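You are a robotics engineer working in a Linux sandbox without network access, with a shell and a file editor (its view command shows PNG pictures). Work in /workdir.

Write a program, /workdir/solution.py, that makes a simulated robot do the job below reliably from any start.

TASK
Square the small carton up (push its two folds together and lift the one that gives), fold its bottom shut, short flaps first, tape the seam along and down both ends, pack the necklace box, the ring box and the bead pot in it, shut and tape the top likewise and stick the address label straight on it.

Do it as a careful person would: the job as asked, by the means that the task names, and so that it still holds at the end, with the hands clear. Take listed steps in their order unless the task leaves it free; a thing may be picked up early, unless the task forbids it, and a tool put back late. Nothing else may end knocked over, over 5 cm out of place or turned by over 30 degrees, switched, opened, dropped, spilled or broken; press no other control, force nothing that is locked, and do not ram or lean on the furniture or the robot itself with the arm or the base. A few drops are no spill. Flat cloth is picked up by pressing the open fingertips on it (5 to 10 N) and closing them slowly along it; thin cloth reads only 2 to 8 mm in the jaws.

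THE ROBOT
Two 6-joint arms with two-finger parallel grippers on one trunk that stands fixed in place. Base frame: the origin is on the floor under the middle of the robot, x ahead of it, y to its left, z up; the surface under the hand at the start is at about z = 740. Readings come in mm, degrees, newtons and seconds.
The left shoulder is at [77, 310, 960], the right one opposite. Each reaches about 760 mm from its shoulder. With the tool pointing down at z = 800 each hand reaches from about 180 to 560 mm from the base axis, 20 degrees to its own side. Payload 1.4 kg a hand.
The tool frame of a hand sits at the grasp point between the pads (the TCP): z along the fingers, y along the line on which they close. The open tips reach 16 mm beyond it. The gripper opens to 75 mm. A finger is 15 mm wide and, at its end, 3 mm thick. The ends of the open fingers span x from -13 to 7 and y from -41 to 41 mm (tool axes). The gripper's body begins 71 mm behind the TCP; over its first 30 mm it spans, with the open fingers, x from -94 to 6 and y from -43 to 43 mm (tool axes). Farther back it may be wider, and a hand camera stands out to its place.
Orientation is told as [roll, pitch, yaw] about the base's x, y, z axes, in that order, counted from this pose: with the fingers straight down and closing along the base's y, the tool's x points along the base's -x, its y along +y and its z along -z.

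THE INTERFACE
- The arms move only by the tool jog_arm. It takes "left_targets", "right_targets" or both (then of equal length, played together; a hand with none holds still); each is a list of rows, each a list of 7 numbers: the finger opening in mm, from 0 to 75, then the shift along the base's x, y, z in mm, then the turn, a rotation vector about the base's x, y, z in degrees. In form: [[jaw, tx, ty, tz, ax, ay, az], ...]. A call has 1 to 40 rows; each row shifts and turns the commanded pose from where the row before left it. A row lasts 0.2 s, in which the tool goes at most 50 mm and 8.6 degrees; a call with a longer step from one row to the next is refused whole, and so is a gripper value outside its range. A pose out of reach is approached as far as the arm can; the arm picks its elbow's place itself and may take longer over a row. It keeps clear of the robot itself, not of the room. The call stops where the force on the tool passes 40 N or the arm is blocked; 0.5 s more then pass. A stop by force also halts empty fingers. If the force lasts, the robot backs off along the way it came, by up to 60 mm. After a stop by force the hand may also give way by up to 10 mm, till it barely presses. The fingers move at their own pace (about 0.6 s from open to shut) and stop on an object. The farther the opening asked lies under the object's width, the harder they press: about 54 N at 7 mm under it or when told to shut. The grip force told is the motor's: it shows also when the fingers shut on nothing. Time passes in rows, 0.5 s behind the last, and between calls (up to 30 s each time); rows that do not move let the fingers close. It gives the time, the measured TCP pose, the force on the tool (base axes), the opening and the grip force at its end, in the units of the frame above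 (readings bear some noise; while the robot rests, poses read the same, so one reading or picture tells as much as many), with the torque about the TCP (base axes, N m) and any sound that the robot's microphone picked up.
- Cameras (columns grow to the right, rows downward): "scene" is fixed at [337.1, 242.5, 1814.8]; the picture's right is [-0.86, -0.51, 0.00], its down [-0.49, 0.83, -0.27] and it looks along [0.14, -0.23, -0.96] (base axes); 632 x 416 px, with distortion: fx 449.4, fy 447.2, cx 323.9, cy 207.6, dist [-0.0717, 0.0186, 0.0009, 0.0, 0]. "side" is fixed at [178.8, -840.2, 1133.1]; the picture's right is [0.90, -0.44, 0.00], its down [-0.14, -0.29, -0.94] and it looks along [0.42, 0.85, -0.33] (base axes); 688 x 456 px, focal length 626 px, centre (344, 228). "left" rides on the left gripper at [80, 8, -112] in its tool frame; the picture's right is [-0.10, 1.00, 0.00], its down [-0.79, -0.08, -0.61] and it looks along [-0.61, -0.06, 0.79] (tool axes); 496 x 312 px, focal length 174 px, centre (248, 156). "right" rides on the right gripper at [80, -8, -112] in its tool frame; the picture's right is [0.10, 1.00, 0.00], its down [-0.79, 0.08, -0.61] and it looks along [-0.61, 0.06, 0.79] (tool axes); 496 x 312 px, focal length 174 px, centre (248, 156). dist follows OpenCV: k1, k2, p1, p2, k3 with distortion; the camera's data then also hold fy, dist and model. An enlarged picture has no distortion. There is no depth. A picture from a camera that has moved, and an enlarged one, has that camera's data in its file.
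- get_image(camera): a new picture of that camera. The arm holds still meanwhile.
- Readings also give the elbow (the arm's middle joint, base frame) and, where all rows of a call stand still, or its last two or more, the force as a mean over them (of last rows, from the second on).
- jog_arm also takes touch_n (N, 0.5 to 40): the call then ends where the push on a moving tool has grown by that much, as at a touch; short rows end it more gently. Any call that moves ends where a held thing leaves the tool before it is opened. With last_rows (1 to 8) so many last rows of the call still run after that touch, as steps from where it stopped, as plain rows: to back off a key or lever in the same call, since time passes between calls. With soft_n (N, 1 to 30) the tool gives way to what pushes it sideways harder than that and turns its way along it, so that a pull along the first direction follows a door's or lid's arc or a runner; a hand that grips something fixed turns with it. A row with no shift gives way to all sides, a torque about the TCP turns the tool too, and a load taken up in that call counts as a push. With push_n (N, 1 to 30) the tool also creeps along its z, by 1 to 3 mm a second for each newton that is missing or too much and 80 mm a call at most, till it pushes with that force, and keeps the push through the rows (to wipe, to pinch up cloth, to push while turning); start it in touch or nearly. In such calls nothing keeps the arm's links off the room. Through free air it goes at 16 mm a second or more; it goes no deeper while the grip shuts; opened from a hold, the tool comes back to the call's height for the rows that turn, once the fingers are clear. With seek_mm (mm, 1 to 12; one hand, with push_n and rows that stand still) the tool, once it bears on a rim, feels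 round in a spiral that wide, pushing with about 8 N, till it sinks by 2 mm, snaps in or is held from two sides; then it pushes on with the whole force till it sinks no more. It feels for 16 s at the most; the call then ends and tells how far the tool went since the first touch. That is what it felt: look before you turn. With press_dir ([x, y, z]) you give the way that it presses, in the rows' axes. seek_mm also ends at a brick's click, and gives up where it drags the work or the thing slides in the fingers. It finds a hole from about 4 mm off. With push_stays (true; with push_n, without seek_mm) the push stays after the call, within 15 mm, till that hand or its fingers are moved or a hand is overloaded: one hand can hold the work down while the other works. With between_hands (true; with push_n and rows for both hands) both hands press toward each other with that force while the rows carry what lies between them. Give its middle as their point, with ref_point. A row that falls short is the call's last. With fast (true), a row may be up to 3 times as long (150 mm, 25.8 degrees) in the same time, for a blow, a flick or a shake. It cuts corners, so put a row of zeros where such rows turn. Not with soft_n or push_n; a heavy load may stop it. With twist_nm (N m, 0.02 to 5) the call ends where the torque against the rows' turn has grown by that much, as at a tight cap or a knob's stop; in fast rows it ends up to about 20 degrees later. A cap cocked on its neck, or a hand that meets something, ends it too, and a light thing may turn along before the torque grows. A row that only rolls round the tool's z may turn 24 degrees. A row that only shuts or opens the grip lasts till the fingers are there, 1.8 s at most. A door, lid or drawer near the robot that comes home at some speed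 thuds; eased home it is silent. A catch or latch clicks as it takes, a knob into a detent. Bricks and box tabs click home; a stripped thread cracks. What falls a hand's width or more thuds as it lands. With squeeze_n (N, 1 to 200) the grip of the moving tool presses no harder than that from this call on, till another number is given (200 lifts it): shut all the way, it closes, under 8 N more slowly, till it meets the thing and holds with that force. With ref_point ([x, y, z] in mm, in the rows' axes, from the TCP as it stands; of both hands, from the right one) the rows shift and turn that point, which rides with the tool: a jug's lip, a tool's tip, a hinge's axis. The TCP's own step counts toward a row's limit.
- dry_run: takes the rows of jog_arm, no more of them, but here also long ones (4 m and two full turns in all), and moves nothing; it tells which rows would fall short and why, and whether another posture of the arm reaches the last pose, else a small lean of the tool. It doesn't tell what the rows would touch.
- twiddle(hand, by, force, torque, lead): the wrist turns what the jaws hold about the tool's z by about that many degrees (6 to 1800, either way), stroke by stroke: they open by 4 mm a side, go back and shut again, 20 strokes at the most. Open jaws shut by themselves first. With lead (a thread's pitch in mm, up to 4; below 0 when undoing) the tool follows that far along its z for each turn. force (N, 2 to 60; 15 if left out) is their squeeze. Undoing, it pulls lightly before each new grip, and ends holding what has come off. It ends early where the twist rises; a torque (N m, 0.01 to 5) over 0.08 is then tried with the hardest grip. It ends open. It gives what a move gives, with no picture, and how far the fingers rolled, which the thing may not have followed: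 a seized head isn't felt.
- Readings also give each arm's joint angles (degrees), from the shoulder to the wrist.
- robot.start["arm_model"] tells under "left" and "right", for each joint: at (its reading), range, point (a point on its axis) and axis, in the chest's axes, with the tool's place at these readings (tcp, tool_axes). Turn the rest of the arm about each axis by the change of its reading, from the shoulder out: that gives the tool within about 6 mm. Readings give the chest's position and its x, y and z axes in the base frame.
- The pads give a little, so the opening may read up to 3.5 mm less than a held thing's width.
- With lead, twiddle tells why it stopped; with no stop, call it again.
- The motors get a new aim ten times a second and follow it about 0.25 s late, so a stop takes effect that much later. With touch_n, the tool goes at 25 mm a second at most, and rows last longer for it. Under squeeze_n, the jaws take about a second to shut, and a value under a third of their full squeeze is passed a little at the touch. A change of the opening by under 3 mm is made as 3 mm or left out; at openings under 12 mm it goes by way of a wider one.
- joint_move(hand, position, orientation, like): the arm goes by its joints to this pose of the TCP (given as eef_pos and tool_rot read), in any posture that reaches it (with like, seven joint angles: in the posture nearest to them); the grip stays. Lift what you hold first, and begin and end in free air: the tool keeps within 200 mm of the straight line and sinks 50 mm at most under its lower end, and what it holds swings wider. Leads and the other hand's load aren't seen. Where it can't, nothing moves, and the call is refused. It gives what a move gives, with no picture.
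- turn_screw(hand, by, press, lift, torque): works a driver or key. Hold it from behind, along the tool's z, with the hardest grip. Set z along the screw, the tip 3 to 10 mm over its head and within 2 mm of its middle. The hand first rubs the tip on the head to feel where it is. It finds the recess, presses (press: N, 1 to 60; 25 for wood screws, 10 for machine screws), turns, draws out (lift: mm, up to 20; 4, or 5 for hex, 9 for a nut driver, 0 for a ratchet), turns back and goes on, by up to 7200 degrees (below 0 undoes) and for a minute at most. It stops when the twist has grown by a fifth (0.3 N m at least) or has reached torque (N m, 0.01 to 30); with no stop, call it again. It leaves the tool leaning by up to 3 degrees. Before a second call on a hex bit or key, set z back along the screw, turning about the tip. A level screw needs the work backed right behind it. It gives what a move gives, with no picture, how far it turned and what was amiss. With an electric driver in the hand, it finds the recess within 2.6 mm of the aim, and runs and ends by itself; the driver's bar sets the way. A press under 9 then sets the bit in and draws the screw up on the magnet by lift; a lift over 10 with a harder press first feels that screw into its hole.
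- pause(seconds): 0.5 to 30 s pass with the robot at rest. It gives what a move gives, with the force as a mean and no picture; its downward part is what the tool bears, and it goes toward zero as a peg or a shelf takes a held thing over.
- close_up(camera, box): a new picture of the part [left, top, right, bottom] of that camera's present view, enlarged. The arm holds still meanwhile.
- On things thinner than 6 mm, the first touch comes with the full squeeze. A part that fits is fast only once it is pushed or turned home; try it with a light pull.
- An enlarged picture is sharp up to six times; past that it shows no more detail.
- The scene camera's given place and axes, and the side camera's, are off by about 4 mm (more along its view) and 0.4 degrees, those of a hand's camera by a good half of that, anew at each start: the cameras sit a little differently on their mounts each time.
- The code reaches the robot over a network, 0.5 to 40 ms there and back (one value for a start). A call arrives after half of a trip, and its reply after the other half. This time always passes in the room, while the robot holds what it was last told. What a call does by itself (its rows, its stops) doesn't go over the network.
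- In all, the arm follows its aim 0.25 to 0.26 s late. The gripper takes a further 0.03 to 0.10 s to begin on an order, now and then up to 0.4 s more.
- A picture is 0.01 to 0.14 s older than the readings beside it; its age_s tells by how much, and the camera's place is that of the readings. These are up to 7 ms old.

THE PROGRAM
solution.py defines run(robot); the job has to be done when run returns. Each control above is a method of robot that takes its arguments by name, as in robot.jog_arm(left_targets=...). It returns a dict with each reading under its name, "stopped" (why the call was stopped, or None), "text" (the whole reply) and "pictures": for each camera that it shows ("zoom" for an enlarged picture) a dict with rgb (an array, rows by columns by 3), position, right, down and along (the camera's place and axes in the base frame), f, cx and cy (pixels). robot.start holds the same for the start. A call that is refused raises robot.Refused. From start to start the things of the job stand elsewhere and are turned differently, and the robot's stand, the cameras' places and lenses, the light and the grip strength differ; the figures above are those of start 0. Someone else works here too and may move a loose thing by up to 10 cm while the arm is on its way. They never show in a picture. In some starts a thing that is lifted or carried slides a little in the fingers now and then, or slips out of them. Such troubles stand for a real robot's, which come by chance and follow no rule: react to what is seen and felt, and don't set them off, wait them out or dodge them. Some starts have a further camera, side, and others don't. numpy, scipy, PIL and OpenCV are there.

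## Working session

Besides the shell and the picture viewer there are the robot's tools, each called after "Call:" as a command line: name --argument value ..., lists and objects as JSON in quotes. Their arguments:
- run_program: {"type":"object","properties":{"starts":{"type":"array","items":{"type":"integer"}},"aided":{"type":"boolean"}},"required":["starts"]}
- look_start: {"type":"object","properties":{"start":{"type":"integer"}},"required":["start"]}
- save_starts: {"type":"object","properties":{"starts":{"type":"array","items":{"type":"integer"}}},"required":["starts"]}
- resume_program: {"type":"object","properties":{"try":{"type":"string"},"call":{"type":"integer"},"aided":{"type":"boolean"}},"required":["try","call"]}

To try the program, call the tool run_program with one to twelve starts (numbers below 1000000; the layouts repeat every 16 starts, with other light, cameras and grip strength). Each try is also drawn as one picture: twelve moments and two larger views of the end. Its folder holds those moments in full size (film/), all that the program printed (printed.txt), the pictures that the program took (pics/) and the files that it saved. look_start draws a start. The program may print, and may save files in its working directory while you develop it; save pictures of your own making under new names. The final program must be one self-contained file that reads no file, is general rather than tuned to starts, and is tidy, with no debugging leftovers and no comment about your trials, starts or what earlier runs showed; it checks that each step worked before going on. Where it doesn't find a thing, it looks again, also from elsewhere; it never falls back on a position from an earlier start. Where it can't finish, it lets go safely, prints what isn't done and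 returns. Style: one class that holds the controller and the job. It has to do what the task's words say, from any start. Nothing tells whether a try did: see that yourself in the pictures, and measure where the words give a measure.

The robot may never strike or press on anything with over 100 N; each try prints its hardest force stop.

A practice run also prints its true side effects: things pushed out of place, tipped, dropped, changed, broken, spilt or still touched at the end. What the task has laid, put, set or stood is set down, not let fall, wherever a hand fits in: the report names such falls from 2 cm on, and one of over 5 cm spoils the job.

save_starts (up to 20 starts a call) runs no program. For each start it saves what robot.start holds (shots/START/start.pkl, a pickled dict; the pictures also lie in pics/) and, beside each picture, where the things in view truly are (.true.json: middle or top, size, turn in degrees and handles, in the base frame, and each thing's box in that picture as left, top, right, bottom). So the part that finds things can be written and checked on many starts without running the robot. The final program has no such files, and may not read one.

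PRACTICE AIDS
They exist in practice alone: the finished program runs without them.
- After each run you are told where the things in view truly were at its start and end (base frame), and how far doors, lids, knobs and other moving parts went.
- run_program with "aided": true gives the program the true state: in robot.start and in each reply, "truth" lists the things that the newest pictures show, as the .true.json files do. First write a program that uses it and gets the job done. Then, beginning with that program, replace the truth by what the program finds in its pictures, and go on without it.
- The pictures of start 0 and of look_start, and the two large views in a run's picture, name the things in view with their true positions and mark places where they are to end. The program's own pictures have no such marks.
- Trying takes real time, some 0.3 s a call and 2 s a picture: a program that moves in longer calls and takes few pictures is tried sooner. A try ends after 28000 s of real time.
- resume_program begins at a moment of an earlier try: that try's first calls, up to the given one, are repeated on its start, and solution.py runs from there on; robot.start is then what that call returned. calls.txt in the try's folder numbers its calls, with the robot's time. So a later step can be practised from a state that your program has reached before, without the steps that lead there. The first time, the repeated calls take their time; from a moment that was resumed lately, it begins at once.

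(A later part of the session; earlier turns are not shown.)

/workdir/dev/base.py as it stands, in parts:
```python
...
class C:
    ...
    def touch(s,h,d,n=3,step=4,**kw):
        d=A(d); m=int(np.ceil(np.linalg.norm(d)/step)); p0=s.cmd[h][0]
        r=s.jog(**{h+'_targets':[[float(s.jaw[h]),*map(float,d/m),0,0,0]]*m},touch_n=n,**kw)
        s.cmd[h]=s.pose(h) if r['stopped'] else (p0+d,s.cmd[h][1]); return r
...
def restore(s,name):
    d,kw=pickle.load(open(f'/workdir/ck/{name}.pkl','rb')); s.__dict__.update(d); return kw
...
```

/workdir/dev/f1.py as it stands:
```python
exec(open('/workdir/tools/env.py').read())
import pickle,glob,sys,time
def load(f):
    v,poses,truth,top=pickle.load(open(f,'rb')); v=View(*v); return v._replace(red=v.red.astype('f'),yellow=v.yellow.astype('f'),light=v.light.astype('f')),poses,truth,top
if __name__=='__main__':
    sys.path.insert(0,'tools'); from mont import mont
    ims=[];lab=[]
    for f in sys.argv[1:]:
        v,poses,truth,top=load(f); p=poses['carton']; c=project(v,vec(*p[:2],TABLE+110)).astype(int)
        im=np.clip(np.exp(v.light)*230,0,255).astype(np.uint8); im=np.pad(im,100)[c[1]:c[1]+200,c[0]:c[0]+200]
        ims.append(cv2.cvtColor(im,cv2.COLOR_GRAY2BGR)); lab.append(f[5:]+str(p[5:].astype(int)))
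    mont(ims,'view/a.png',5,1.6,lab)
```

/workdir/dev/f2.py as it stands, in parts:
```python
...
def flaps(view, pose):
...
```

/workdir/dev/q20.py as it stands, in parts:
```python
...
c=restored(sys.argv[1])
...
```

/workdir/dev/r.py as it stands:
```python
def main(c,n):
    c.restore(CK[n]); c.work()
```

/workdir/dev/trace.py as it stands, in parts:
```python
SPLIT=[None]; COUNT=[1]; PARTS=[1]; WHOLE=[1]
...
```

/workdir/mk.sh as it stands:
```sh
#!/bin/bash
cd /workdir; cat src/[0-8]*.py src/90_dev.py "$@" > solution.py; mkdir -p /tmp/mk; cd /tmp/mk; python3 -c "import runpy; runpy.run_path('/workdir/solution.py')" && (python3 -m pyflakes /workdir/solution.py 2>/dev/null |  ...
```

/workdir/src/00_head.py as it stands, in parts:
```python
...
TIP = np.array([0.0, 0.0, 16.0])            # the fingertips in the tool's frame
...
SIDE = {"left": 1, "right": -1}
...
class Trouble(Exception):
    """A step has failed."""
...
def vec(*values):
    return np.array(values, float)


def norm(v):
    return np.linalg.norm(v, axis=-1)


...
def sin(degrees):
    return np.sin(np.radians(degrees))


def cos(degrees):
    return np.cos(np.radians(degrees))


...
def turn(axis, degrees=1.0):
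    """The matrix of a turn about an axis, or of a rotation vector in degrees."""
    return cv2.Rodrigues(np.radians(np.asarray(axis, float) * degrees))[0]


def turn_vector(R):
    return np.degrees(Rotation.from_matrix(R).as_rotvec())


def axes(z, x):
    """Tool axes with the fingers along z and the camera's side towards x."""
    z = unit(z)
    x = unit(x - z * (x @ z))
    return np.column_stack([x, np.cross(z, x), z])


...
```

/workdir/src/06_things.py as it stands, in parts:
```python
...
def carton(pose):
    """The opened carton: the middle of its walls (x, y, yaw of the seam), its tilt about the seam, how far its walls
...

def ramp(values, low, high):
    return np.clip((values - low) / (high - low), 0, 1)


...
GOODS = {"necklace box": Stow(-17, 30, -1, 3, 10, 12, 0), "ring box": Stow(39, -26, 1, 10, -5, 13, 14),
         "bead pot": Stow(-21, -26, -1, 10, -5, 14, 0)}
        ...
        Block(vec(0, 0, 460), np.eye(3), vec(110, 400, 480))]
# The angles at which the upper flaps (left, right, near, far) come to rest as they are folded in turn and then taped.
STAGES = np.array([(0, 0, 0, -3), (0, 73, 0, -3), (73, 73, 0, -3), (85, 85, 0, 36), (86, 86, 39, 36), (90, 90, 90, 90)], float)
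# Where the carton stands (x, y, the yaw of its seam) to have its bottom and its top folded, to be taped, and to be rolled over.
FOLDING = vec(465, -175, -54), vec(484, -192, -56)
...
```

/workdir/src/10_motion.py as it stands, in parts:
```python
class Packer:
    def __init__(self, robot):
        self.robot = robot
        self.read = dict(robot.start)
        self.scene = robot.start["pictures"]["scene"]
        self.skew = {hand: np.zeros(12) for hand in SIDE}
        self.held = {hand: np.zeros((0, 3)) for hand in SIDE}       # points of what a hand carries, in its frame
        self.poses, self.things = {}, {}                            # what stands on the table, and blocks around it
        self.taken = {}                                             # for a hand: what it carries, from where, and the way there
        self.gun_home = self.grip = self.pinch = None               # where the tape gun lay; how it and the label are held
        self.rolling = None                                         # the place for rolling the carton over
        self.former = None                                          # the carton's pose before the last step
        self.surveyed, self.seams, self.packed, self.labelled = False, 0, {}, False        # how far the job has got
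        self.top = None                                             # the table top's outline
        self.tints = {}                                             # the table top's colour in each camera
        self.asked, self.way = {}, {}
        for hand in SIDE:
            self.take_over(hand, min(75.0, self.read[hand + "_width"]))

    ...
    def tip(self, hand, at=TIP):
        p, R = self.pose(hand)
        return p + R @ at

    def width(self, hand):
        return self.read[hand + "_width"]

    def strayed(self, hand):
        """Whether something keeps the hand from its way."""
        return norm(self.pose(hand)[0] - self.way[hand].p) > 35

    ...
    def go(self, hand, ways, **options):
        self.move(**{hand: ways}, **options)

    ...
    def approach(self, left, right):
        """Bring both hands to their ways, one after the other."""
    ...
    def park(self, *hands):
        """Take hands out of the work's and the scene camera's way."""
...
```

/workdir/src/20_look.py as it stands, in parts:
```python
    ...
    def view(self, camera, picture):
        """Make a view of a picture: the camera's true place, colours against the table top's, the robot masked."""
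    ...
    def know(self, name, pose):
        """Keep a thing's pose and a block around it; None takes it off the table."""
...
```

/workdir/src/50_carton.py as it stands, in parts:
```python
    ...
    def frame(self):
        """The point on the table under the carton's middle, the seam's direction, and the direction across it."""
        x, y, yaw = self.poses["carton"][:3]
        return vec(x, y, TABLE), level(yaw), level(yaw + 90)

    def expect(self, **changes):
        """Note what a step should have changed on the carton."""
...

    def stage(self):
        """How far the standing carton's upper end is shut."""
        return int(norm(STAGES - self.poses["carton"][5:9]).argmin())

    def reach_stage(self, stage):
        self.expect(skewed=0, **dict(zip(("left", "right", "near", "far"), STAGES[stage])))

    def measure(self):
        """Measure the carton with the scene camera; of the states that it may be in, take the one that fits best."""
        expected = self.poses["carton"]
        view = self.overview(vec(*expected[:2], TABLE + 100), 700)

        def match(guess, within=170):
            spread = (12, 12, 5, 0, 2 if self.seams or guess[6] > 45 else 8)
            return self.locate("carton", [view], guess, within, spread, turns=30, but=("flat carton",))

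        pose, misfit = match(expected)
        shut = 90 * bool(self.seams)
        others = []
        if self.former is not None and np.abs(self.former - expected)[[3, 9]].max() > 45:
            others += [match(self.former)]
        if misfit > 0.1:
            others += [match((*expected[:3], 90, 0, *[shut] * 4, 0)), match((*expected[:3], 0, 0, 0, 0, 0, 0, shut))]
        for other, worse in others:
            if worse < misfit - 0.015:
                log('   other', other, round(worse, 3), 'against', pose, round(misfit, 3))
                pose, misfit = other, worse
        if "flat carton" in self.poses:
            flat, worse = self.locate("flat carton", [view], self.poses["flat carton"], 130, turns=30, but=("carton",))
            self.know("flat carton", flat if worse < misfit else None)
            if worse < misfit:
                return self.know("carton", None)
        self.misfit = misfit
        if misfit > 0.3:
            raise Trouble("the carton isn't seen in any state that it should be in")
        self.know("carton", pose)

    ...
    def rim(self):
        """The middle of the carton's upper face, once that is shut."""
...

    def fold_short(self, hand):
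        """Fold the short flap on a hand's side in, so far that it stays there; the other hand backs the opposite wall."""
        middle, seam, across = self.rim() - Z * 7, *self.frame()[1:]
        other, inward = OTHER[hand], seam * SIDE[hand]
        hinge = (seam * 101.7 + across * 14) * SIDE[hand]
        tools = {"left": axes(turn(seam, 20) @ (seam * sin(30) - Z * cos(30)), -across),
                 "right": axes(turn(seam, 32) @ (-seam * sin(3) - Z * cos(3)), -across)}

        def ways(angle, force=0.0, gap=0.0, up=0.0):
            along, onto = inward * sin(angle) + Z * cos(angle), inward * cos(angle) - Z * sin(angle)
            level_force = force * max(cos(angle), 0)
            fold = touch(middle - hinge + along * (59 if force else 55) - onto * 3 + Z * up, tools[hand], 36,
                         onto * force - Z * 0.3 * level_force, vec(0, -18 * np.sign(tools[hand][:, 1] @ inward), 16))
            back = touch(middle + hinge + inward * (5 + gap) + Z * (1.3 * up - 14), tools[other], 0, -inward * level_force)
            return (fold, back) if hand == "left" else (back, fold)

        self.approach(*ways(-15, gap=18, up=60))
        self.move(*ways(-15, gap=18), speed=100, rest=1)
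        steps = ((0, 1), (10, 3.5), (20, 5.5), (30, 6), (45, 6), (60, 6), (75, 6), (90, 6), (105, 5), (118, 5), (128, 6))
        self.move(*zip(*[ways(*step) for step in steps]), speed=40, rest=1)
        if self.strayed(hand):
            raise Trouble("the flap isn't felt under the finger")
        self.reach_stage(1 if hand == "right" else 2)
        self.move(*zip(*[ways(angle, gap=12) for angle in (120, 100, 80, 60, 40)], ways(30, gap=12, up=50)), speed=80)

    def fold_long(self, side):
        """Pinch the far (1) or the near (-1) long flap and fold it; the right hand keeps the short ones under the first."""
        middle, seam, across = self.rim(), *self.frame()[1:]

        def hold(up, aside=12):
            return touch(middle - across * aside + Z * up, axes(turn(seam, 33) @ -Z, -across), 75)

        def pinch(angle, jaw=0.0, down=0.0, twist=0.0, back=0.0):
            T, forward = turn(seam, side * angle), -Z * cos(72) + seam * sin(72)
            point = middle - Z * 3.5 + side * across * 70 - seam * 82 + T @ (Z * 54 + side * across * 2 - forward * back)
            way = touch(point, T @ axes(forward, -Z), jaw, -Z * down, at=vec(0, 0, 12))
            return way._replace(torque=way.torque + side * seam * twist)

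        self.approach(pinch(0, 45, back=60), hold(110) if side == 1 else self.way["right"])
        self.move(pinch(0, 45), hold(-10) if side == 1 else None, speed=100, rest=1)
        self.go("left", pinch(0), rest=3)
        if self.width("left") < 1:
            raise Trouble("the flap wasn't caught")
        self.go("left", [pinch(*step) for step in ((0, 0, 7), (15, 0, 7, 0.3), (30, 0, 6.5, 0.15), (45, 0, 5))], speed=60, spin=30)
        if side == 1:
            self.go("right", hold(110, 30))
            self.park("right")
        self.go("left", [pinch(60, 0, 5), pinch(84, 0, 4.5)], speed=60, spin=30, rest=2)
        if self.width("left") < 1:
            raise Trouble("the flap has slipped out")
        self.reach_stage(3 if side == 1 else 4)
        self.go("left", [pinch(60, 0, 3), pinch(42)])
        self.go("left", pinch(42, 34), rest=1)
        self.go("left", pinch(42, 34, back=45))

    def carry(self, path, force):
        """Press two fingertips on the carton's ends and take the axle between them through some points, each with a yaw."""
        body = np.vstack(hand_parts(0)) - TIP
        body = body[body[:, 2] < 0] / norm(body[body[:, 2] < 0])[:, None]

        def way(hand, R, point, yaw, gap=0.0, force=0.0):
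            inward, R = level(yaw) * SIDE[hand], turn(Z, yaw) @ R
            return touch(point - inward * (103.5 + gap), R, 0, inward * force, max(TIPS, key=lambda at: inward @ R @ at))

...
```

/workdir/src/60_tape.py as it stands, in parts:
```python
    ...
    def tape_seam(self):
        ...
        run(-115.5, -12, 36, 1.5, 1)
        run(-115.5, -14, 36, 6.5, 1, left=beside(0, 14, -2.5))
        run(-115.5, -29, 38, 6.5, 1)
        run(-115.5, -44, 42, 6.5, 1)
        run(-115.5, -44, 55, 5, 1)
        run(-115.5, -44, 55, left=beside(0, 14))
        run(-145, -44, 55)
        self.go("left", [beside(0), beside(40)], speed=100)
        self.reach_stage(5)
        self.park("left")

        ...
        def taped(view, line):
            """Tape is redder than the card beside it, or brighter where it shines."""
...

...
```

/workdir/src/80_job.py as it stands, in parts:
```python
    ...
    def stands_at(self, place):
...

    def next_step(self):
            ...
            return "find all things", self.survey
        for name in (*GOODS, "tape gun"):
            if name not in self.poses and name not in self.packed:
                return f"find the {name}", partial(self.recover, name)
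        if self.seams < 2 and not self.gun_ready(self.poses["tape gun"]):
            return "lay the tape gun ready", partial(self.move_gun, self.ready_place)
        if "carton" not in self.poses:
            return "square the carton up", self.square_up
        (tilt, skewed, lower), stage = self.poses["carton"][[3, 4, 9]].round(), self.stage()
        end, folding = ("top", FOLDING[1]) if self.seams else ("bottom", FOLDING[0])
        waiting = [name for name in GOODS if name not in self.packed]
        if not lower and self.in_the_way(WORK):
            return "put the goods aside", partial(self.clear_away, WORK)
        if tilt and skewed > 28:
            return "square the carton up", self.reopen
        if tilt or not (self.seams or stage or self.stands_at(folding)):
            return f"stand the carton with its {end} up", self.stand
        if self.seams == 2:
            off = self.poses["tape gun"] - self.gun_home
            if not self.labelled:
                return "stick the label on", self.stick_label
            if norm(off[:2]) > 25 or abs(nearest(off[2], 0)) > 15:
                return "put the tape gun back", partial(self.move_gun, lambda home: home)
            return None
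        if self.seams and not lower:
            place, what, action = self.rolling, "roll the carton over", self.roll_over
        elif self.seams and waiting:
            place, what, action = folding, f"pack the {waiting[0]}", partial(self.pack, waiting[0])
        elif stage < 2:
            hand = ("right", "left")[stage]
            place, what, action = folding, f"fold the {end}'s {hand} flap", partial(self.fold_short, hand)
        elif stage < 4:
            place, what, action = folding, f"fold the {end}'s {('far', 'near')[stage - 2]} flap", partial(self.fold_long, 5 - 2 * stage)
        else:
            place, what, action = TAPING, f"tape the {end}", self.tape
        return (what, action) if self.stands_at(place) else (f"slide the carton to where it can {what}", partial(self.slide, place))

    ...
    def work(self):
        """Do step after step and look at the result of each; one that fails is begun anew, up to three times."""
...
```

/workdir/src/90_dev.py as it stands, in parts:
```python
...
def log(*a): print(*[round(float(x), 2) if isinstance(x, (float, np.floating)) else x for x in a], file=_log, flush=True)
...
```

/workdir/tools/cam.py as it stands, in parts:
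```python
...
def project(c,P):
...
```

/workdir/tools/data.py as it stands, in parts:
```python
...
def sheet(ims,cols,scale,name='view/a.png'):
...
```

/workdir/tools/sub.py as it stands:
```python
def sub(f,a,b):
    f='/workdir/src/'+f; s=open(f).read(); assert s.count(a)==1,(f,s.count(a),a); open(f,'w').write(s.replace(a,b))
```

```bash
cd /workdir && python3 - <<'E'
exec(open('/workdir/tools/sub.py').read())
sub('06_things.py','''# The angles at which the upper flaps (left, right, near, far) come to rest as they are folded in turn and then taped.
STAGES = np.array([(0, 0, 0, -3), (0, 73, 0, -3), (73, 73, 0, -3), (85, 85, 0, 36), (86, 86, 39, 36), (90, 90, 90, 90)], float)
''','''# The upper flaps in the order of folding: where the carton's pose holds their angle, and from which angle on they count as folded.
FLAPS = {"right": (6, 46), "left": (5, 46), "far": (8, 26), "near": (7, 26)}
''')
sub('06_things.py','''def ramp(values, low, high):''','''def carton_edges(view, pose):
    """The pixels at which a view shows the edges of the standing carton's walls and flaps."""
    sheets = []
    for (wall, upper, lower), angle in zip(np.reshape(carton(pose), (4, 3, 2, 2, 4, 3)).mean(axis=4), pose[5:9]):
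        foot = wall[0] if pose[9] else lower[1]
        sheets += [((wall[1, 0], *foot, wall[1, 1]), False), ((upper[0, 0], *upper[1], upper[0, 1]), bool(angle > 25))]
    canvas = np.zeros(view.light.shape, np.uint8)
    for points, closed in sorted(sheets, key=lambda sheet: np.mean(sheet[0], axis=0)[2]):
        outline = np.round((project(view, np.array(points)) - 0.5) * 16).astype(np.int32)
        cv2.fillConvexPoly(canvas, outline, 0, cv2.LINE_8, 4)
        cv2.polylines(canvas, [outline], closed, 1, 3, cv2.LINE_8, 4)
    return canvas > 0


def ramp(values, low, high):''')
sub('50_carton.py','''    def stage(self):
        """How far the standing carton's upper end is shut."""
        return int(norm(STAGES - self.poses["carton"][5:9]).argmin())

    def reach_stage(self, stage):
        self.expect(skewed=0, **dict(zip(("left", "right", "near", "far"), STAGES[stage])))
''','''    def unfolded(self):
        """The upper flaps that are still to be folded, in their order."""
        return [name for name, (k, folded) in FLAPS.items() if self.poses["carton"][k] < folded]

    def with_flaps(self, view, pose):
        """The standing carton's pose, with those upper flaps corrected whose edges are not where they should be."""
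        steps = np.hypot(*[cv2.morphologyEx(tone, cv2.MORPH_GRADIENT, np.ones((3, 3))) for tone in (view.light, 2 * view.red)])
        evidence, pose = (ramp(steps, 0, 0.2) - 0.5) * view.free, pose.copy()
        for k, folded in reversed(FLAPS.values()):
            if k < 7 and pose[7:9].max() > 15:
                break
            angles = np.arange(-8, 97 if k < 7 else 61, 4)
            scores = vec(*[evidence[carton_edges(view, (*pose[:k], angle, *pose[k + 1:]))].sum() for angle in angles])
            expected, doubt = angles >= folded, 5
            if pose[k] < folded:
                expected, doubt = np.abs(angles - pose[k]) < 9, 130 if self.packed else 55
            if scores.max() > scores[expected].max() + doubt:
                pose[k] = angles[scores.argmax()]
        return pose
''')
sub('50_carton.py','''        self.misfit = misfit
''','''        if not pose[3] and pose[7] < 80 and ((seen := self.with_flaps(view, pose)) != pose).any():
            log('   flaps', seen, 'against', pose)
            pose, misfit = match(seen, 0)
        self.misfit = misfit
''')
sub('50_carton.py','''        self.reach_stage(1 if hand == "right" else 2)''','''        self.expect(skewed=0, **{hand: 70})''')
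s=open('/workdir/src/50_carton.py').read()
a=s.index('    def fold_long'); b=s.index('    def carry')
s=s[:a]+'''    def fold_long(self, name):
        """Pinch the far or the near long flap and fold it; the right hand keeps the short ones under the first."""
        middle, seam, across = self.rim(), *self.frame()[1:]
        side, start = 1 if name == "far" else -1, max(self.poses["carton"][FLAPS[name][0]], 0)

        def hold(up, along=55, roll=0, down=0.0, aside=12):
            R = turn(across, roll) @ axes(turn(seam, 33) @ -Z, -across)
            return touch(middle + seam * along - across * aside + Z * up, R, 75, -Z * down, vec(0, 39 * np.sign(R[:, 1] @ seam), 16))

        def pinch(angle, jaw=0.0, down=0.0, twist=0.0, back=0.0):
            T, forward = turn(seam, side * angle), -Z * cos(72) + seam * sin(72)
            point = middle - Z * 3.5 + side * across * 70 - seam * 82 + T @ (Z * 54 + side * across * 2 - forward * back)
            way = touch(point, T @ axes(forward, -Z), jaw, -Z * down, at=vec(0, 0, 12))
            return way._replace(torque=way.torque + side * seam * twist)

        def bend(*steps, **options):
            self.go("left", [pinch(max(angle, start), 0, *push) for angle, *push in steps], speed=60, spin=30, **options)
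            log('bend', steps[-1], self.width("left"), self.pose("left")[0] - self.way["left"].p, turn_vector(self.pose("left")[1] @ self.way["left"].R.T))
            if not 1 < self.width("left") < 4.5 or self.strayed("left"):
                raise Trouble("the flap is jammed or has slipped out")

        self.approach(pinch(start, 45, back=60), hold(110) if side == 1 else self.way["right"])
        if side == 1:       # one finger takes the right flap down, and only then can the other one reach over the left flap
            self.go("right", [hold(45, roll=22), hold(-2, 55, 22, 3), hold(-2, 37, 22, 2), hold(-10, 37)], speed=70)
        self.go("left", pinch(start, 45), speed=100, rest=1)
        self.go("left", pinch(start), rest=3)
        if self.width("left") < 1:
            raise Trouble("the flap wasn't caught")
        bend((0, 7), (15, 7, 0.3), (30, 5, 0.15))
        bend((45, 5))
        if side == 1:
            self.go("right", hold(110, 39, aside=30))
            self.park("right")
        bend((60, 5), (84, 4.5), rest=2)
        self.expect(left=85, right=85, **{name: 38})
        self.go("left", [pinch(60, 0, 3), pinch(42)])
        self.go("left", pinch(42, 34), rest=1)
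        self.go("left", pinch(42, 34, back=45))

'''+s[b:]
open('/workdir/src/50_carton.py','w').write(s)
sub('60_tape.py','self.reach_stage(5)','self.expect(left=90, right=90, near=90, far=90)')
sub('80_job.py','''(tilt, skewed, lower), stage = self.poses["carton"][[3, 4, 9]].round(), self.stage()''','''(tilt, skewed, lower), flaps = self.poses["carton"][[3, 4, 9]].round(), self.unfolded()''')
sub('80_job.py','''if tilt or not (self.seams or stage or self.stands_at(folding)):''','''if tilt or not (self.seams or len(flaps) < 4 or self.stands_at(folding)):''')
sub('80_job.py','''        elif stage < 2:
            hand = ("right", "left")[stage]
            place, what, action = folding, f"fold the {end}'s {hand} flap", partial(self.fold_short, hand)
        elif stage < 4:
            place, what, action = folding, f"fold the {end}'s {('far', 'near')[stage - 2]} flap", partial(self.fold_long, 5 - 2 * stage)
''','''        elif flaps:
            fold = self.fold_short if flaps[0] in SIDE else self.fold_long
            place, what, action = folding, f"fold the {end}'s {flaps[0]} flap", partial(fold, flaps[0])
''')
E
cat > dev/f3.py <<'E'
exec(open('/workdir/dev/f1.py').read().split("if __name__")[0])
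class C: packed={}
n=0
for f in sorted(glob.glob('runs/11[2-9]_*/v*.pkl')+glob.glob('runs/10[0-9]_*/v*.pkl')):
    try: v,poses,truth,top=load(f)
    except Exception: continue
    p=poses.get('carton')
    if p is None or len(p)!=10 or p[3]>45 or p[7]>80: continue
    C.packed=any(g not in poses for g in GOODS); q=Packer.with_flaps(C,v,p); n+=1
    if (q!=p).any(): print(f[5:],p[5:].astype(int),q[5:].astype(int))
print(n)
E
python3 dev/f3.py
cat > dev/x.py <<'E'
def main(c,n):
    c.restore('114_60_191'); c.know('carton',pickle.load(open('/workdir/runs/112_start60/v124.pkl','rb'))[1]['carton']); c.work()
SPLIT[:]=['fold_long']; COUNT[0]=1
E
./mk.sh dev/trace.py dev/x.py
```

```text
builtTraceback (most recent call last):
  File "/workdir/dev/f3.py", line 9, in <module>
    C.packed=any(g not in poses for g in GOODS); q=Packer.with_flaps(C,v,p); n+=1
                                                   ~~~~~~~~~~~~~~~~~^^^^^^^
  File "<string>", line 1230, in with_flaps
    return umr_maximum(a, axis, None, out, keepdims, initial, where)
ValueError: zero-size array to reduction operation maximum which has no identity
```

```bash
cd /workdir && sed -i "s/10\[0-9\]_/10[6-9]_/" dev/f3.py && python3 dev/f3.py
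```

```text
106_start36/v295.pkl [ 0  0  0 -3 90] [ 0 56  0 -3 90]
112_start53/v216.pkl [ 0  0  0 -3  0] [76 64  0 -3  0]
112_start53/v225.pkl [ 0  0  0 -3  0] [80 64  0 -3  0]
112_start53/v237.pkl [ 0  0  0 -3  0] [76 64  0 -3  0]
112_start53/v249.pkl [ 0  0  0 -3  0] [76 64  0 -3  0]
112_start53/v261.pkl [ 0  0  0 -3  0] [76 64  0 -3  0]
112_start58/v154.pkl [ 0 73  0 -3  0] [ 0 28  0 -3  0]
112_start58/v164.pkl [73 73  0 -3  0] [73 28  0 -3  0]
112_start58/v175.pkl [73 73  0 -3  0] [73 28  0 -3  0]
112_start60/v150.pkl [ 0  0  0 -3  0] [80 56  0 -3  0]
112_start60/v162.pkl [ 0  0  0 -3  0] [84 56  0 -3  0]
112_start60/v174.pkl [ 0  0  0 -3  0] [84 60  0 -3  0]
112_start60/v186.pkl [ 0  0  0 -3  0] [84 56  0 -3  0]
112_start61/v164.pkl [ 0  0  0 -3  0] [ 0 48  0 -3  0]
114_start60/v216.pkl [73 73  0 -3  0] [73 73  0 20  0]
114_start60/v227.pkl [73 73  0 -3  0] [73 73  0 20  0]
115_start60/v229.pkl [73 73  0 -3  0] [73 73  0 20  0]
115_start60/v240.pkl [73 73  0 -3  0] [73 73  0 20  0]
116_start60/v228.pkl [73 73  0 -3  0] [73 73  0 16  0]
261
```

Call:
resume_program --try "112_start60" --call 125 --aided true

```text
start 60: the program ran to its end; ended at 361 s after 38 calls; force stops 0; side effects: none; picture: runs/122_start60/film.png
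truly, at the start (base frame, mm): small carton middle [436.0, -63.0, 742.0], turned -106.0 degrees; necklace box middle [336.0, 152.0, 753.0], turned 171.0 degrees; small carton inside top [393.0, -50.0, 813.0], turned -106.0 degrees; ring box middle [367.0, 334.0, 758.0], turned 117.0 degrees; bead pot middle [475.0, 218.0, 767.0], turned -163.0 degrees; address label middle [570.0, 131.0, 815.0], turned -81.0 degrees; small carton front bottom flap middle [353.0, -38.0, 742.0], turned to 0.0 degrees (shut 90.0, open 0.0); small carton left bottom flap middle [365.0, -11.0, 748.0], turned to 0.0 degrees (shut 90.0, open 0.0); small carton back bottom flap middle [313.0, -173.0, 751.0], turned to 0.0 degrees (shut 90.0, open 0.0); small carton left wall middle [444.0, -34.0, 748.0], turned to 2.0 degrees (shut 90.0, open 0.0); small carton back wall middle [396.0, -197.0, 751.0], turned to 178.0 degrees (shut 90.0, open 0.0); small carton left top flap middle [523.0, -57.0, 748.0], turned to 0.0 degrees (shut 90.0, open 0.0); small carton front top flap middle [519.0, -87.0, 742.0], turned to 0.0 degrees (shut 90.0, open 0.0); small carton back top flap middle [479.0, -221.0, 751.0], turned to 0.0 degrees (shut 90.0, open 0.0); label feeder middle [607.0, 137.0, 777.0], turned -81.0 degrees
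truly, at the end (base frame, mm): small carton middle [398.0, -203.0, 861.0], turned -54.0 degrees; necklace box middle [336.0, 152.0, 753.0], turned 171.0 degrees; ring box middle [367.0, 334.0, 758.0], turned 117.0 degrees; bead pot middle [475.0, 218.0, 767.0], turned -163.0 degrees; address label middle [570.0, 131.0, 815.0], turned -81.0 degrees; red tape gun middle [448.0, -562.0, 769.0], turned 20.0 degrees; small carton front bottom flap middle [397.0, -203.0, 948.0], turned to -1.2 degrees (shut 90.0, open 0.0); small carton right bottom flap middle [497.0, -215.0, 909.0], turned to 88.2 degrees (shut 90.0, open 0.0); small carton right wall middle [518.0, -245.0, 861.0], turned to 87.5 degrees (shut 90.0, open 0.0); small carton front top flap middle [398.0, -202.0, 775.0], turned to 1.6 degrees (shut 90.0, open 0.0)
truly, parts that move: small carton front bottom flap turns from 90 (shut) to 0 (open) degrees: 0 at the start, -1.3 to 0 on the way, -1.2 at the end; small carton left bottom flap turns from 90 (shut) to 0 (open) degrees: 0 at the start, 0 to 88.7 on the way, 82.9 at the end; small carton back bottom flap turns from 90 (shut) to 0 (open) degrees: 0 at the start, -9.1 to 81.2 on the way, 40 at the end; small carton left wall turns from 90 (shut) to 0 (open) degrees: 2 at the start, 2 to 87.5 on the way, 87.5 at the end; small carton back wall turns from 90 (shut) to 0 (open) degrees: 178 at the start, 92.5 to 178 on the way, 92.5 at the end; small carton left top flap turns from 90 (shut) to 0 (open) degrees: 0 at the start, 0 to 0 on the way, -0 at the end; small carton front top flap turns from 90 (shut) to 0 (open) degrees: 0 at the start, 0 to 2.2 on the way, 1.6 at the end; small carton back top flap turns from 90 (shut) to 0 (open) degrees: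 0 at the start, 0 to 1.1 on the way, 0.8 at the end
```

```bash
cd /workdir && cut -c1-200 runs/122_start60/log.txt
```

```text
STEP #191 331s fold the bottom's far flap
confirm 0
#196 [  4  -3 121] [0 0] 0 wall 87.1 bot 81 62 -1 -9 r [ 18 -11 239] [0 1 3] [ 1 -1  0] 75 lag 4 1 F [0 0 1]
#198 [  5  -2 121] [-1  0] 0 wall 87.3 bot 74 94 -1 -9 r [ 16 -16 187] [-2 -4 -1] [-1  1  0] 75 lag 11 2 F [0 0 2]
#200 [ -3  -2 121] [-2  0] 0 wall 87.2 bot 74 97 -1 -9 r [  3 -15 184] [ 2 -3 -4] [-1  0  0] 75 lag 6 1 F [2 1 1]
#202 [ -5   2 121] [-3  0] 0 wall 87.2 bot 82 95 -1 -9 r [  1 -10 172] [3 2 6] [1 0 0] 75 lag 7 1 F [1 1 2]
#204 [ -6   2 121] [-3  0] 0 wall 87.2 bot 82 95 -1 -9 l [-81  71 224] [-2 -1 -1] [0 0 0] 45 lag 3 0 F [0 0 0]
#206 [ -5   1 121] [-2  0] 0 wall 87.2 bot 82 95 -1 0 l [-79  75 225] [-1  3  0] [0 0 1] 3 lag 3 1 F [-2  0  0]
#209 [ -7   0 122] [0 0] 0 wall 87.2 bot 78 95 -1 27 l [-82  50 218] [-4  4 -1] [-1  0  1] 3 lag 54 9 F [1 1 5]
bend (30, 5, 0.15) 2.7 [ 1.   5.3 -0.4] [-0.7  1.4  1.1]
#211 [ -6   0 121] [-1  0] 0 wall 87.2 bot 83 95 -1 44 l [-81  37 210] [-3  3 -1] [-1  0  1] 3 lag 55 10 F [-2  1  4]
bend (45, 5) 2.7 [ 0.6  4.  -0.6] [-0.3  0.8  0.8]
#213 [ -7   0 121] [-1  0] 0 wall 87.2 bot 83 95 -1 44 r [ -1 -29 282] [-1  1 -4] [0 0 0] 75 lag 4 0 F [ 0 -2 -2]
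#216 [ -7  -1 121] [-1  0] 0 wall 87.2 bot 86 89 -1 59 l [-81  28 200] [-3  3  0] [0 0 1] 2 lag 53 9 F [0 0 6]
#218 [ -5  -2 123] [-2  0] 1 wall 87.3 bot 89 89 -1 81 l [-80  20 183] [-2  2  3] [-1 -1  0] 3 lag 49 9 F [-2 -1  8]
bend (84, 4.5) 2.7 [0.6 2.3 3.2] [-1.3  0.7  0.4]
#220 [ -6  -3 122] [-1  0] 0 wall 87.5 bot 86 89 -1 61 l [-81  27 199] [-3  1 -1] [1 0 0] 2 lag 31 6 F [0 0 1]
#222 [ -5  -4 122] [-3  0] 0 wall 87.5 bot 84 88 -1 43 l [-80  38 212] [-1  2  0] [1 0 0] 2 lag 2 1 F [-2 -1  0]
#224 [ -5  -4 121] [-2  0] 0 wall 87.5 bot 83 88 -1 40 l [-79  38 212] [-1  2 -1] [0 0 0] 34 lag 2 1 F [-1 -1  0]
#226 [ -5  -4 121] [-2  0] 0 wall 87.5 bot 83 88 -1 40 l [-121   28  221] [ 0  1 -1] [0 0 0] 34 lag 2 0 F [ 2  0 -1]
   m#228 0.02 [ 455 -157  -54    0   -2   85   85    0   38    0] [ 457.2 -161.7  -54.5] wall 87.5 bot 83 88 -1 40 top 0 0 2 1
END cpu 1.45
```

```bash
cd /workdir && python3 - <<'E'
exec(open('/workdir/tools/sub.py').read())
sub('50_carton.py','''        for k, folded in reversed(FLAPS.values()):
            if k < 7 and pose[7:9].max() > 15:
                break
''','''        for name, (k, folded) in reversed(FLAPS.items()):
            if (self.seams, name) not in self.creased or name in SIDE and pose[7:9].max() > 15:
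                continue
''')
sub('50_carton.py','''            expected, doubt = angles >= folded, 5
            if pose[k] < folded:
                expected, doubt = np.abs(angles - pose[k]) < 9, 130 if self.packed else 55
''','''            expected, doubt = (angles >= folded, 5) if pose[k] >= folded else (np.abs(angles - pose[k]) < 9, 60)
''')
sub('50_carton.py','''        steps = ((0, 1), (10, 3.5)''','''        self.creased.add((self.seams, hand))
        steps = ((0, 1), (10, 3.5)''')
sub('50_carton.py','''        if side == 1:       # one finger takes the right flap down, and only then can the other one reach over the left flap
            self.go("right", [hold(45, roll=22), hold(-2, 55, 22, 3), hold(-2, 37, 22, 2), hold(-10, 37)], speed=70)
''','')
sub('50_carton.py','''        bend((0, 7), (15, 7, 0.3), (30, 5, 0.15))
''','''        self.creased.add((self.seams, name))
        if side == 1:       # one finger takes the right flap down, and only then can the other one reach over the left flap
            bend((0, 4.5))
            self.go("right", [hold(45, roll=22), hold(0, 54, 22, 2), hold(0, 36, 22, 1), hold(-10, 36)], speed=70)
        bend((0, 7), (15, 7, 0.3), (30, 5, 0.15))
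''')
sub('10_motion.py','''        self.top = None ''','''        self.creased = set()                                        # the flaps that have been bent, each with its end's number
        self.top = None ''')
E
sed -i "s/c.restore('114_60_191');/c.restore('114_60_191'); c.creased={(0,'left'),(0,'right')};/" dev/x.py; ./mk.sh dev/trace.py dev/x.py; cat src/70_label.py
```

```text
built

    # ---------------------------------------------------------------- the label
    # It is pinched by its overhanging end; a pinch is how far the hand swings off its length, and the camera's side.

    @staticmethod
    def label_way(point, yaw, pinch, pitch, jaw=0.0):
        """The way that holds the label at a point, heading for yaw and sloping down along its length."""
        swing, side = pinch
        return touch(point, turn(level(yaw + 90), pitch) @ axes(level(yaw + swing), side * level(yaw + swing + 90)), jaw)

    def find_label(self):
        """Measure the label on its feeder; it heads away from its overhanging end."""
        feeder = self.poses["feeder"]
        point = vec(*feeder[:2], LABEL_HEIGHT)
        for look in (partial(self.overview, point, 330), partial(self.look_at, "left", point, 230)):
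            pose, misfit = self.locate("label", [look()], feeder, 130, but=("feeder",))
            if misfit < 0.2:
                self.know("label", pose)
                return vec(*pose[:2], LABEL_HEIGHT), nearest(pose[2], heading(feeder - pose), 180)
        raise Trouble("the label isn't seen on its feeder")

    def label_plan(self, middle, yaw):
        """The ways that pinch the label, its pinch and how much room these and the sticking on leave."""
        def ways(pinch, pitch):
            forward = level(yaw + pinch[0])
            R = turn(np.cross(Z, forward), pitch) @ self.label_way(NONE, yaw, pinch, 0).R
            point = middle - level(yaw) * 31 - level(yaw + 90) * 10 * sin(pinch[0])
            return [touch(point + offset, R, jaw) for offset, jaw in
                    ((Z * 25 - forward * 45, 36), (-forward * 34, 36), (NONE, 36), (Z * 15 - level(yaw) * 8, 0), (Z * 70 - level(yaw) * 20, 0))]

        def room(pinch, pitch):
            lying = [self.label_way(self.label_spot(-33) + Z * up, self.poses["carton"][2], pinch, 25) for up in (5, 60)]
            return min(self.ease("left", ways(pinch, pitch), self.others("feeder", "label")), self.ease("left", lying, FIXED),
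                       self.gap(self.hand_points("left", *ways(pinch, pitch)[2][:3]), ["feeder"]) + 5)

        options = product(product(range(-70, -9, 10), (1, -1)), (20, 30, 40))
        pinch, pitch = max(options, key=lambda option: min(room(*option), 8) - 0.03 * abs(option[0][0]) - 0.06 * option[1])
        return ways(pinch, pitch), pinch, room(pinch, pitch)

    def label_spot(self, along):
        """A point on the middle line of the label's place, which is on the far long flap."""
        _, seam, across = self.frame()
        return self.rim() + seam * along + across * 35

    def take_label(self):
        """Pinch the label and peel it off its feeder."""
        ways, self.pinch, room = self.label_plan(*self.find_label())
        if room < 7.5 and not self.stands_at(self.rolling):
            self.slide(self.rolling)
            self.review()
            ways, self.pinch, room = self.label_plan(*self.find_label())
        if room < 2:
            raise Trouble("the label can't be reached")
        self.travel("left", ways[0])
        self.know("label", None)
        miss = self.settle("left", ways[1])
        ways = [way._replace(p=way.p + miss) for way in ways[2:]]
        self.go("left", ways[0], speed=50, rest=1)
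        self.go("left", ways[0]._replace(jaw=0), rest=4)
        flat = self.label_way(NONE, 0, self.pinch, 0)
        self.held["left"] = (grid((-15, 30, 78), (-32, 32), (-10, 0)) - flat.p) @ flat.R
        self.go("left", ways[1:], speed=35, rest=1)

    def stick_label(self):
        """Lay the label on the carton, along its seam, and press it on with the right hand."""
        if not len(self.held["left"]):
            self.take_label()
        yaw, across = self.poses["carton"][2], self.frame()[2]
        miss, askew = NONE, 0.0

        def hanging(pose):          # the label from the fingertips on
            return [vec(*pose[:2], self.tip("left")[2]) + grid((0, 76), (-30, 30), (0,)) @ turn(Y, 32).T @ turn(Z, pose[2]).T]

        def lay(along, up, jaw=0.0):
            return self.label_way(self.label_spot(along) - miss + Z * up, yaw - askew, self.pinch, 25, jaw)

        def press(along, aside, up=0.0, force=0.0):
            return touch(self.label_spot(along) + across * aside + Z * up, grasp_axes(-across, -22), 30, -Z * force)

        def dab(*spots):
            for spot in spots:
                self.go("right", [self.shifted("right", Z * 12), press(*spot, 12), press(*spot, 3)], speed=80)
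                self.go("right", press(*spot, 0, 7), speed=40, rest=3)

        self.travel("left", lay(-20, 75))
        view = self.overview(self.label_spot(0) + Z * 50, 380)
        pose, _, misfit = fit([self.sight(view, "label", ("feeder", "carton"))], hanging, (*self.tip("left")[:2], yaw), (8, 8, 5))
        if misfit > 0.3:
            self.let_go("left", 30)
            raise Trouble("the label isn't in the hand")
        self.confirm(view)
        miss, askew = (vec(*pose[:2], 0) - self.tip("left")) * vec(1, 1, 0), pose[2] - yaw; self.trace_label('fit', miss, askew, misfit)
        miss = miss - self.settle("left", lay(-20, 55))
        self.go("left", [lay(-20, 40), lay(-27, 25), lay(-33, 6)], speed=30, rest=1)
        self.travel("right", press(24, 0, 50))
        dab((24, 0))
        self.go("left", lay(-33, 12, 12), speed=30, rest=2)
        self.held["left"] = np.zeros((0, 3))
        self.go("left", [lay(-58, 14, 12), lay(-90, 40, 12)], speed=25); self.trace_label('away')
        self.park("left")
        dab(*product((8, 24), (-15, 15)), *product((-8, -24), (15, -15)))
        self.go("right", self.shifted("right", Z * 60))
        self.park("right")
        self.measure()
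        self.labelled = self.label_stuck()
        if not self.labelled:
            raise Trouble("the label isn't seen to lie straight on the carton")

    def label_stuck(self):
        middle, yaw = self.label_spot(0), self.poses["carton"][2]
        sight = self.sight(self.overview(middle, 330), "label", ("feeder", "carton"))
        pose, _, misfit = fit([sight], lambda pose: [part + Z * (middle[2] - LABEL_HEIGHT) for part in KINDS["label"].shape(pose)],
                              (*middle[:2], yaw), (12, 12, 6)); log('label', pose - (*middle[:2], yaw), misfit); self.trace_label('end')
        return misfit < 0.2 and abs(pose[2] - yaw) < 6
```

Call:
resume_program --try "112_start60" --call 125 --aided true

```text
start 60: the program ran to its end; ended at 361 s after 40 calls; force stops 0; side effects: none; picture: runs/123_start60/film.png
truly, at the start (base frame, mm): small carton middle [436.0, -63.0, 742.0], turned -106.0 degrees; necklace box middle [336.0, 152.0, 753.0], turned 171.0 degrees; small carton inside top [393.0, -50.0, 813.0], turned -106.0 degrees; ring box middle [367.0, 334.0, 758.0], turned 117.0 degrees; bead pot middle [475.0, 218.0, 767.0], turned -163.0 degrees; address label middle [570.0, 131.0, 815.0], turned -81.0 degrees; small carton front bottom flap middle [353.0, -38.0, 742.0], turned to 0.0 degrees (shut 90.0, open 0.0); small carton left bottom flap middle [365.0, -11.0, 748.0], turned to 0.0 degrees (shut 90.0, open 0.0); small carton back bottom flap middle [313.0, -173.0, 751.0], turned to 0.0 degrees (shut 90.0, open 0.0); small carton left wall middle [444.0, -34.0, 748.0], turned to 2.0 degrees (shut 90.0, open 0.0); small carton back wall middle [396.0, -197.0, 751.0], turned to 178.0 degrees (shut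 90.0, open 0.0); small carton left top flap middle [523.0, -57.0, 748.0], turned to 0.0 degrees (shut 90.0, open 0.0); small carton front top flap middle [519.0, -87.0, 742.0], turned to 0.0 degrees (shut 90.0, open 0.0); small carton back top flap middle [479.0, -221.0, 751.0], turned to 0.0 degrees (shut 90.0, open 0.0); label feeder middle [607.0, 137.0, 777.0], turned -81.0 degrees
truly, at the end (base frame, mm): small carton middle [400.0, -209.0, 861.0], turned -54.0 degrees; necklace box middle [336.0, 152.0, 753.0], turned 171.0 degrees; ring box middle [367.0, 334.0, 758.0], turned 117.0 degrees; bead pot middle [475.0, 218.0, 767.0], turned -163.0 degrees; address label middle [570.0, 131.0, 815.0], turned -81.0 degrees; red tape gun middle [448.0, -562.0, 769.0], turned 20.0 degrees; small carton front bottom flap middle [400.0, -210.0, 948.0], turned to -1.2 degrees (shut 90.0, open 0.0); small carton right bottom flap middle [500.0, -223.0, 909.0], turned to 88.4 degrees (shut 90.0, open 0.0); small carton right wall middle [520.0, -253.0, 861.0], turned to 87.3 degrees (shut 90.0, open 0.0); small carton front top flap middle [400.0, -209.0, 775.0], turned to 0.5 degrees (shut 90.0, open 0.0)
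truly, parts that move: small carton front bottom flap turns from 90 (shut) to 0 (open) degrees: 0 at the start, -1.3 to 0 on the way, -1.2 at the end; small carton left bottom flap turns from 90 (shut) to 0 (open) degrees: 0 at the start, 0 to 88.9 on the way, 82.8 at the end; small carton back bottom flap turns from 90 (shut) to 0 (open) degrees: 0 at the start, -9.1 to 83.5 on the way, 40.8 at the end; small carton left wall turns from 90 (shut) to 0 (open) degrees: 2 at the start, 2 to 87.8 on the way, 87.3 at the end; small carton back wall turns from 90 (shut) to 0 (open) degrees: 178 at the start, 92.2 to 178 on the way, 92.7 at the end; small carton left top flap turns from 90 (shut) to 0 (open) degrees: 0 at the start, 0 to 0 on the way, -0 at the end; small carton front top flap turns from 90 (shut) to 0 (open) degrees: 0 at the start, 0 to 0.6 on the way, 0.5 at the end; small carton back top flap turns from 90 (shut) to 0 (open) degrees: 0 at the start, 0 to 1.2 on the way, 0.8 at the end
```

```bash
cd /workdir && cut -c1-200 runs/123_start60/log.txt
```

```text
STEP #191 331s fold the bottom's far flap
confirm 0
#196 [  4  -3 121] [0 0] 0 wall 87.1 bot 81 62 -1 -9 l [-82  72 223] [-4  0 -2] [0 0 0] 45 lag 4 0 F [-2  0  0]
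#198 [  2  -4 122] [-3  0] 0 wall 87.0 bot 78 62 -1 -1 l [-80  72 224] [-2  0  0] [0 0 0] 3 lag 2 0 F [-2  1  1]
#200 [  2  -4 121] [-2  0] 0 wall 87.0 bot 78 62 -1 -1 l [-81  72 222] [-3  0 -2] [0 0 0] 3 lag 44 8 F [0 1 6]
bend (0, 4.5) 2.7 [-1.6  2.6 -2.2] [0.1 0.5 0.2]
#202 [  2  -4 121] [-2  0] 0 wall 87.0 bot 78 62 -1 -1 r [ 18 -12 238] [-1  0  3] [0 0 0] 75 lag 3 1 F [-3 -3 -1]
#204 [  2  -3 121] [-2  0] 0 wall 87.2 bot 74 86 -1 -1 r [ 17 -15 194] [-1 -3  4] [0 0 0] 75 lag 12 2 F [0 0 2]
#206 [  2  -3 121] [-2  0] 0 wall 87.2 bot 74 86 -1 -1 r [ 10 -11 194] [10  1  4] [ 1 -2 -1] 75 lag 14 3 F [4 2 1]
#208 [  2  -3 121] [-2  0] 0 wall 87.2 bot 80 87 -1 -1 r [  8 -10 178] [11  2 12] [ 2 -2 -1] 75 lag 16 3 F [2 0 1]
#211 [  2  -4 121] [-2  0] 0 wall 87.8 bot 80 88 -1 28 l [-82  47 217] [-4  2 -2] [-1  1  0] 3 lag 52 9 F [-2  0  6]
bend (30, 5, 0.15) 2.7 [-0.8  4.5 -1.9] [-0.1  1.1  0. ]
#213 [  2  -4 122] [-2  0] 0 wall 87.2 bot 83 88 -1 43 l [-82  36 210] [-4  2 -1] [-1  0  0] 3 lag 54 9 F [1 0 4]
bend (45, 5) 2.7 [-0.5  4.5 -0.5] [-0.4  1.   0.5]
#215 [  2  -4 121] [-3  0] 0 wall 87.2 bot 83 88 -1 43 r [  0 -27 280] [ 0  3 -5] [0 0 0] 75 lag 6 0 F [ 0  0 -1]
#218 [  3  -4 121] [-3  0] 0 wall 87.2 bot 86 89 -1 59 l [-80  27 199] [-2  2 -1] [-1  0  0] 3 lag 52 9 F [0 1 5]
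#220 [  3  -4 121] [-3  0] 0 wall 87.2 bot 89 90 -1 84 l [-80  20 179] [-2  2  0] [0 0 0] 3 lag 45 8 F [1 1 4]
bend (84, 4.5) 2.7 [0.1 2.8 0. ] [-0.   0.3  0.2]
#222 [  4  -5 121] [-2  0] 0 wall 87.2 bot 86 89 -1 61 l [-80  28 199] [-2  3 -1] [1 0 0] 3 lag 31 6 F [3 1 1]
#224 [  3  -6 121] [-4  0] 0 wall 87.3 bot 83 88 -1 43 l [-80  38 212] [-2  1  0] [1 0 0] 3 lag 2 1 F [ 0 -1  0]
#226 [  3  -6 121] [-4  0] 0 wall 87.3 bot 83 88 -1 41 l [-80  37 212] [-2  1 -1] [1 0 0] 34 lag 3 1 F [0 0 0]
#228 [  3  -6 121] [-4  0] 0 wall 87.3 bot 83 88 -1 41 l [-121   28  218] [ 0  1 -4] [0 0 0] 34 lag 5 0 F [ 2  1 -2]
   m#230 0.02 [ 458 -165  -54    0   -1   85   85    0   38    0] [ 460.2 -168.7  -55.3] wall 87.3 bot 83 88 -1 41 top 0 0 0 1
END cpu 1.36
```

```bash
cd /workdir && python3 - <<'E'
exec(open('/workdir/tools/sub.py').read())
sub('50_carton.py','''            self.go("right", [hold(45, roll=22), hold(0, 54, 22, 2), hold(0, 36, 22, 1), hold(-10, 36)], speed=70)
''','''            self.go("right", [hold(45, roll=22), hold(0, 54, 22, 2), hold(0, 38, 22, 1)], speed=70)
            along = 38 - np.clip((self.tip("right") - self.way["right"].p - self.way["right"].R @ TIP) @ seam, 0, 12)
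            self.go("right", [hold(0, along, 22, 1), hold(-4, along, 8), hold(-10, 38)], speed=70)
''')
sub('50_carton.py','(118, 5), (128, 6))','(118, 5), (132, 6.5))')
E
./mk.sh dev/trace.py dev/x.py
```

```text
built
```

Call:
resume_program --try "112_start60" --call 125 --aided true

```text
start 60: the program ran to its end; ended at 362 s after 44 calls; force stops 0; side effects: none; picture: runs/124_start60/film.png
truly, at the start (base frame, mm): small carton middle [436.0, -63.0, 742.0], turned -106.0 degrees; necklace box middle [336.0, 152.0, 753.0], turned 171.0 degrees; small carton inside top [393.0, -50.0, 813.0], turned -106.0 degrees; ring box middle [367.0, 334.0, 758.0], turned 117.0 degrees; bead pot middle [475.0, 218.0, 767.0], turned -163.0 degrees; address label middle [570.0, 131.0, 815.0], turned -81.0 degrees; small carton front bottom flap middle [353.0, -38.0, 742.0], turned to 0.0 degrees (shut 90.0, open 0.0); small carton left bottom flap middle [365.0, -11.0, 748.0], turned to 0.0 degrees (shut 90.0, open 0.0); small carton back bottom flap middle [313.0, -173.0, 751.0], turned to 0.0 degrees (shut 90.0, open 0.0); small carton left wall middle [444.0, -34.0, 748.0], turned to 2.0 degrees (shut 90.0, open 0.0); small carton back wall middle [396.0, -197.0, 751.0], turned to 178.0 degrees (shut 90.0, open 0.0); small carton left top flap middle [523.0, -57.0, 748.0], turned to 0.0 degrees (shut 90.0, open 0.0); small carton front top flap middle [519.0, -87.0, 742.0], turned to 0.0 degrees (shut 90.0, open 0.0); small carton back top flap middle [479.0, -221.0, 751.0], turned to 0.0 degrees (shut 90.0, open 0.0); label feeder middle [607.0, 137.0, 777.0], turned -81.0 degrees
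truly, at the end (base frame, mm): small carton middle [402.0, -211.0, 861.0], turned -54.0 degrees; necklace box middle [336.0, 152.0, 753.0], turned 171.0 degrees; ring box middle [367.0, 334.0, 758.0], turned 117.0 degrees; bead pot middle [475.0, 218.0, 767.0], turned -163.0 degrees; address label middle [570.0, 131.0, 815.0], turned -81.0 degrees; red tape gun middle [448.0, -562.0, 769.0], turned 20.0 degrees; small carton front bottom flap middle [402.0, -211.0, 948.0], turned to -1.2 degrees (shut 90.0, open 0.0); small carton right bottom flap middle [502.0, -224.0, 909.0], turned to 88.4 degrees (shut 90.0, open 0.0); small carton right wall middle [522.0, -254.0, 861.0], turned to 87.3 degrees (shut 90.0, open 0.0); small carton front top flap middle [403.0, -211.0, 775.0], turned to 0.7 degrees (shut 90.0, open 0.0)
truly, parts that move: small carton front bottom flap turns from 90 (shut) to 0 (open) degrees: 0 at the start, -1.3 to 0 on the way, -1.2 at the end; small carton left bottom flap turns from 90 (shut) to 0 (open) degrees: 0 at the start, 0 to 90.7 on the way, 82.8 at the end; small carton back bottom flap turns from 90 (shut) to 0 (open) degrees: 0 at the start, -9.1 to 83.5 on the way, 40.8 at the end; small carton left wall turns from 90 (shut) to 0 (open) degrees: 2 at the start, 2 to 87.4 on the way, 87.3 at the end; small carton back wall turns from 90 (shut) to 0 (open) degrees: 178 at the start, 92.6 to 178 on the way, 92.7 at the end; small carton left top flap turns from 90 (shut) to 0 (open) degrees: 0 at the start, 0 to 0 on the way, -0 at the end; small carton front top flap turns from 90 (shut) to 0 (open) degrees: 0 at the start, 0 to 0.7 on the way, 0.7 at the end; small carton back top flap turns from 90 (shut) to 0 (open) degrees: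 0 at the start, 0 to 0.9 on the way, 0.6 at the end
```

```bash
cd /workdir && cut -c1-200 runs/124_start60/log.txt | sed -n '6,16p'; cat > dev/a.py <<'E'
CK={'58':'112_58_106'}
SPLIT[:]=['fold_short']; COUNT[0]=8; WHOLE[0]=0
E
sed -i 's/c.restore(CK\[n\]);/c.restore(CK[n]); c.__dict__.setdefault("creased",set());/' dev/r.py; ./mk.sh dev/r.py dev/trace.py dev/a.py
```

```text
bend (0, 4.5) 2.7 [-1.2  3.4 -2.6] [0.2 0.3 0.1]
#202 [  3  -3 121] [-2  0] 0 wall 86.9 bot 74 62 -1 -1 r [ 18 -12 238] [-1  0  3] [0 0 0] 75 lag 3 1 F [-2 -3  0]
#204 [  4  -3 121] [-2  0] 0 wall 87.2 bot 74 86 -1 -1 r [ 17 -14 194] [ 0 -2  4] [0 0 0] 75 lag 12 2 F [1 0 2]
#206 [  4  -3 121] [-2  0] 0 wall 87.2 bot 74 86 -1 -1 r [ 12 -12 193] [10  0  3] [ 1 -2 -1] 75 lag 13 3 F [2 2 4]
#208 [  4  -3 121] [-2  0] 0 wall 87.2 bot 74 86 -1 -1 r [  5 -10 194] [13  2  4] [ 1 -3 -1] 75 lag 16 4 F [3 1 4]
#210 [  4  -3 121] [-2  0] 0 wall 87.2 bot 79 86 -1 -1 r [ -1  -8 185] [9 4 8] [ 1 -2 -1] 75 lag 12 2 F [1 1 3]
#212 [  3  -3 121] [-2  0] 0 wall 87.2 bot 91 90 -1 -1 r [  0  -8 176] [ 1  4 10] [2 0 0] 75 lag 11 2 F [1 2 2]
#215 [  3  -3 121] [-2  0] 0 wall 87.4 bot 91 90 -1 29 l [-82  48 216] [-4  2 -2] [-1  1  0] 3 lag 52 9 F [-2  1  6]
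bend (30, 5, 0.15) 2.7 [-0.6  4.6 -2.2] [0.2 0.8 0.5]
#217 [  3  -3 121] [-2  0] 0 wall 87.2 bot 91 90 -1 43 l [-82  37 209] [-4  2 -2] [-1  1  1] 3 lag 53 9 F [-5  0  8]
bend (45, 5) 2.7 [-0.2  4.1 -1.6] [-0.1  1.   0.6]
built
```

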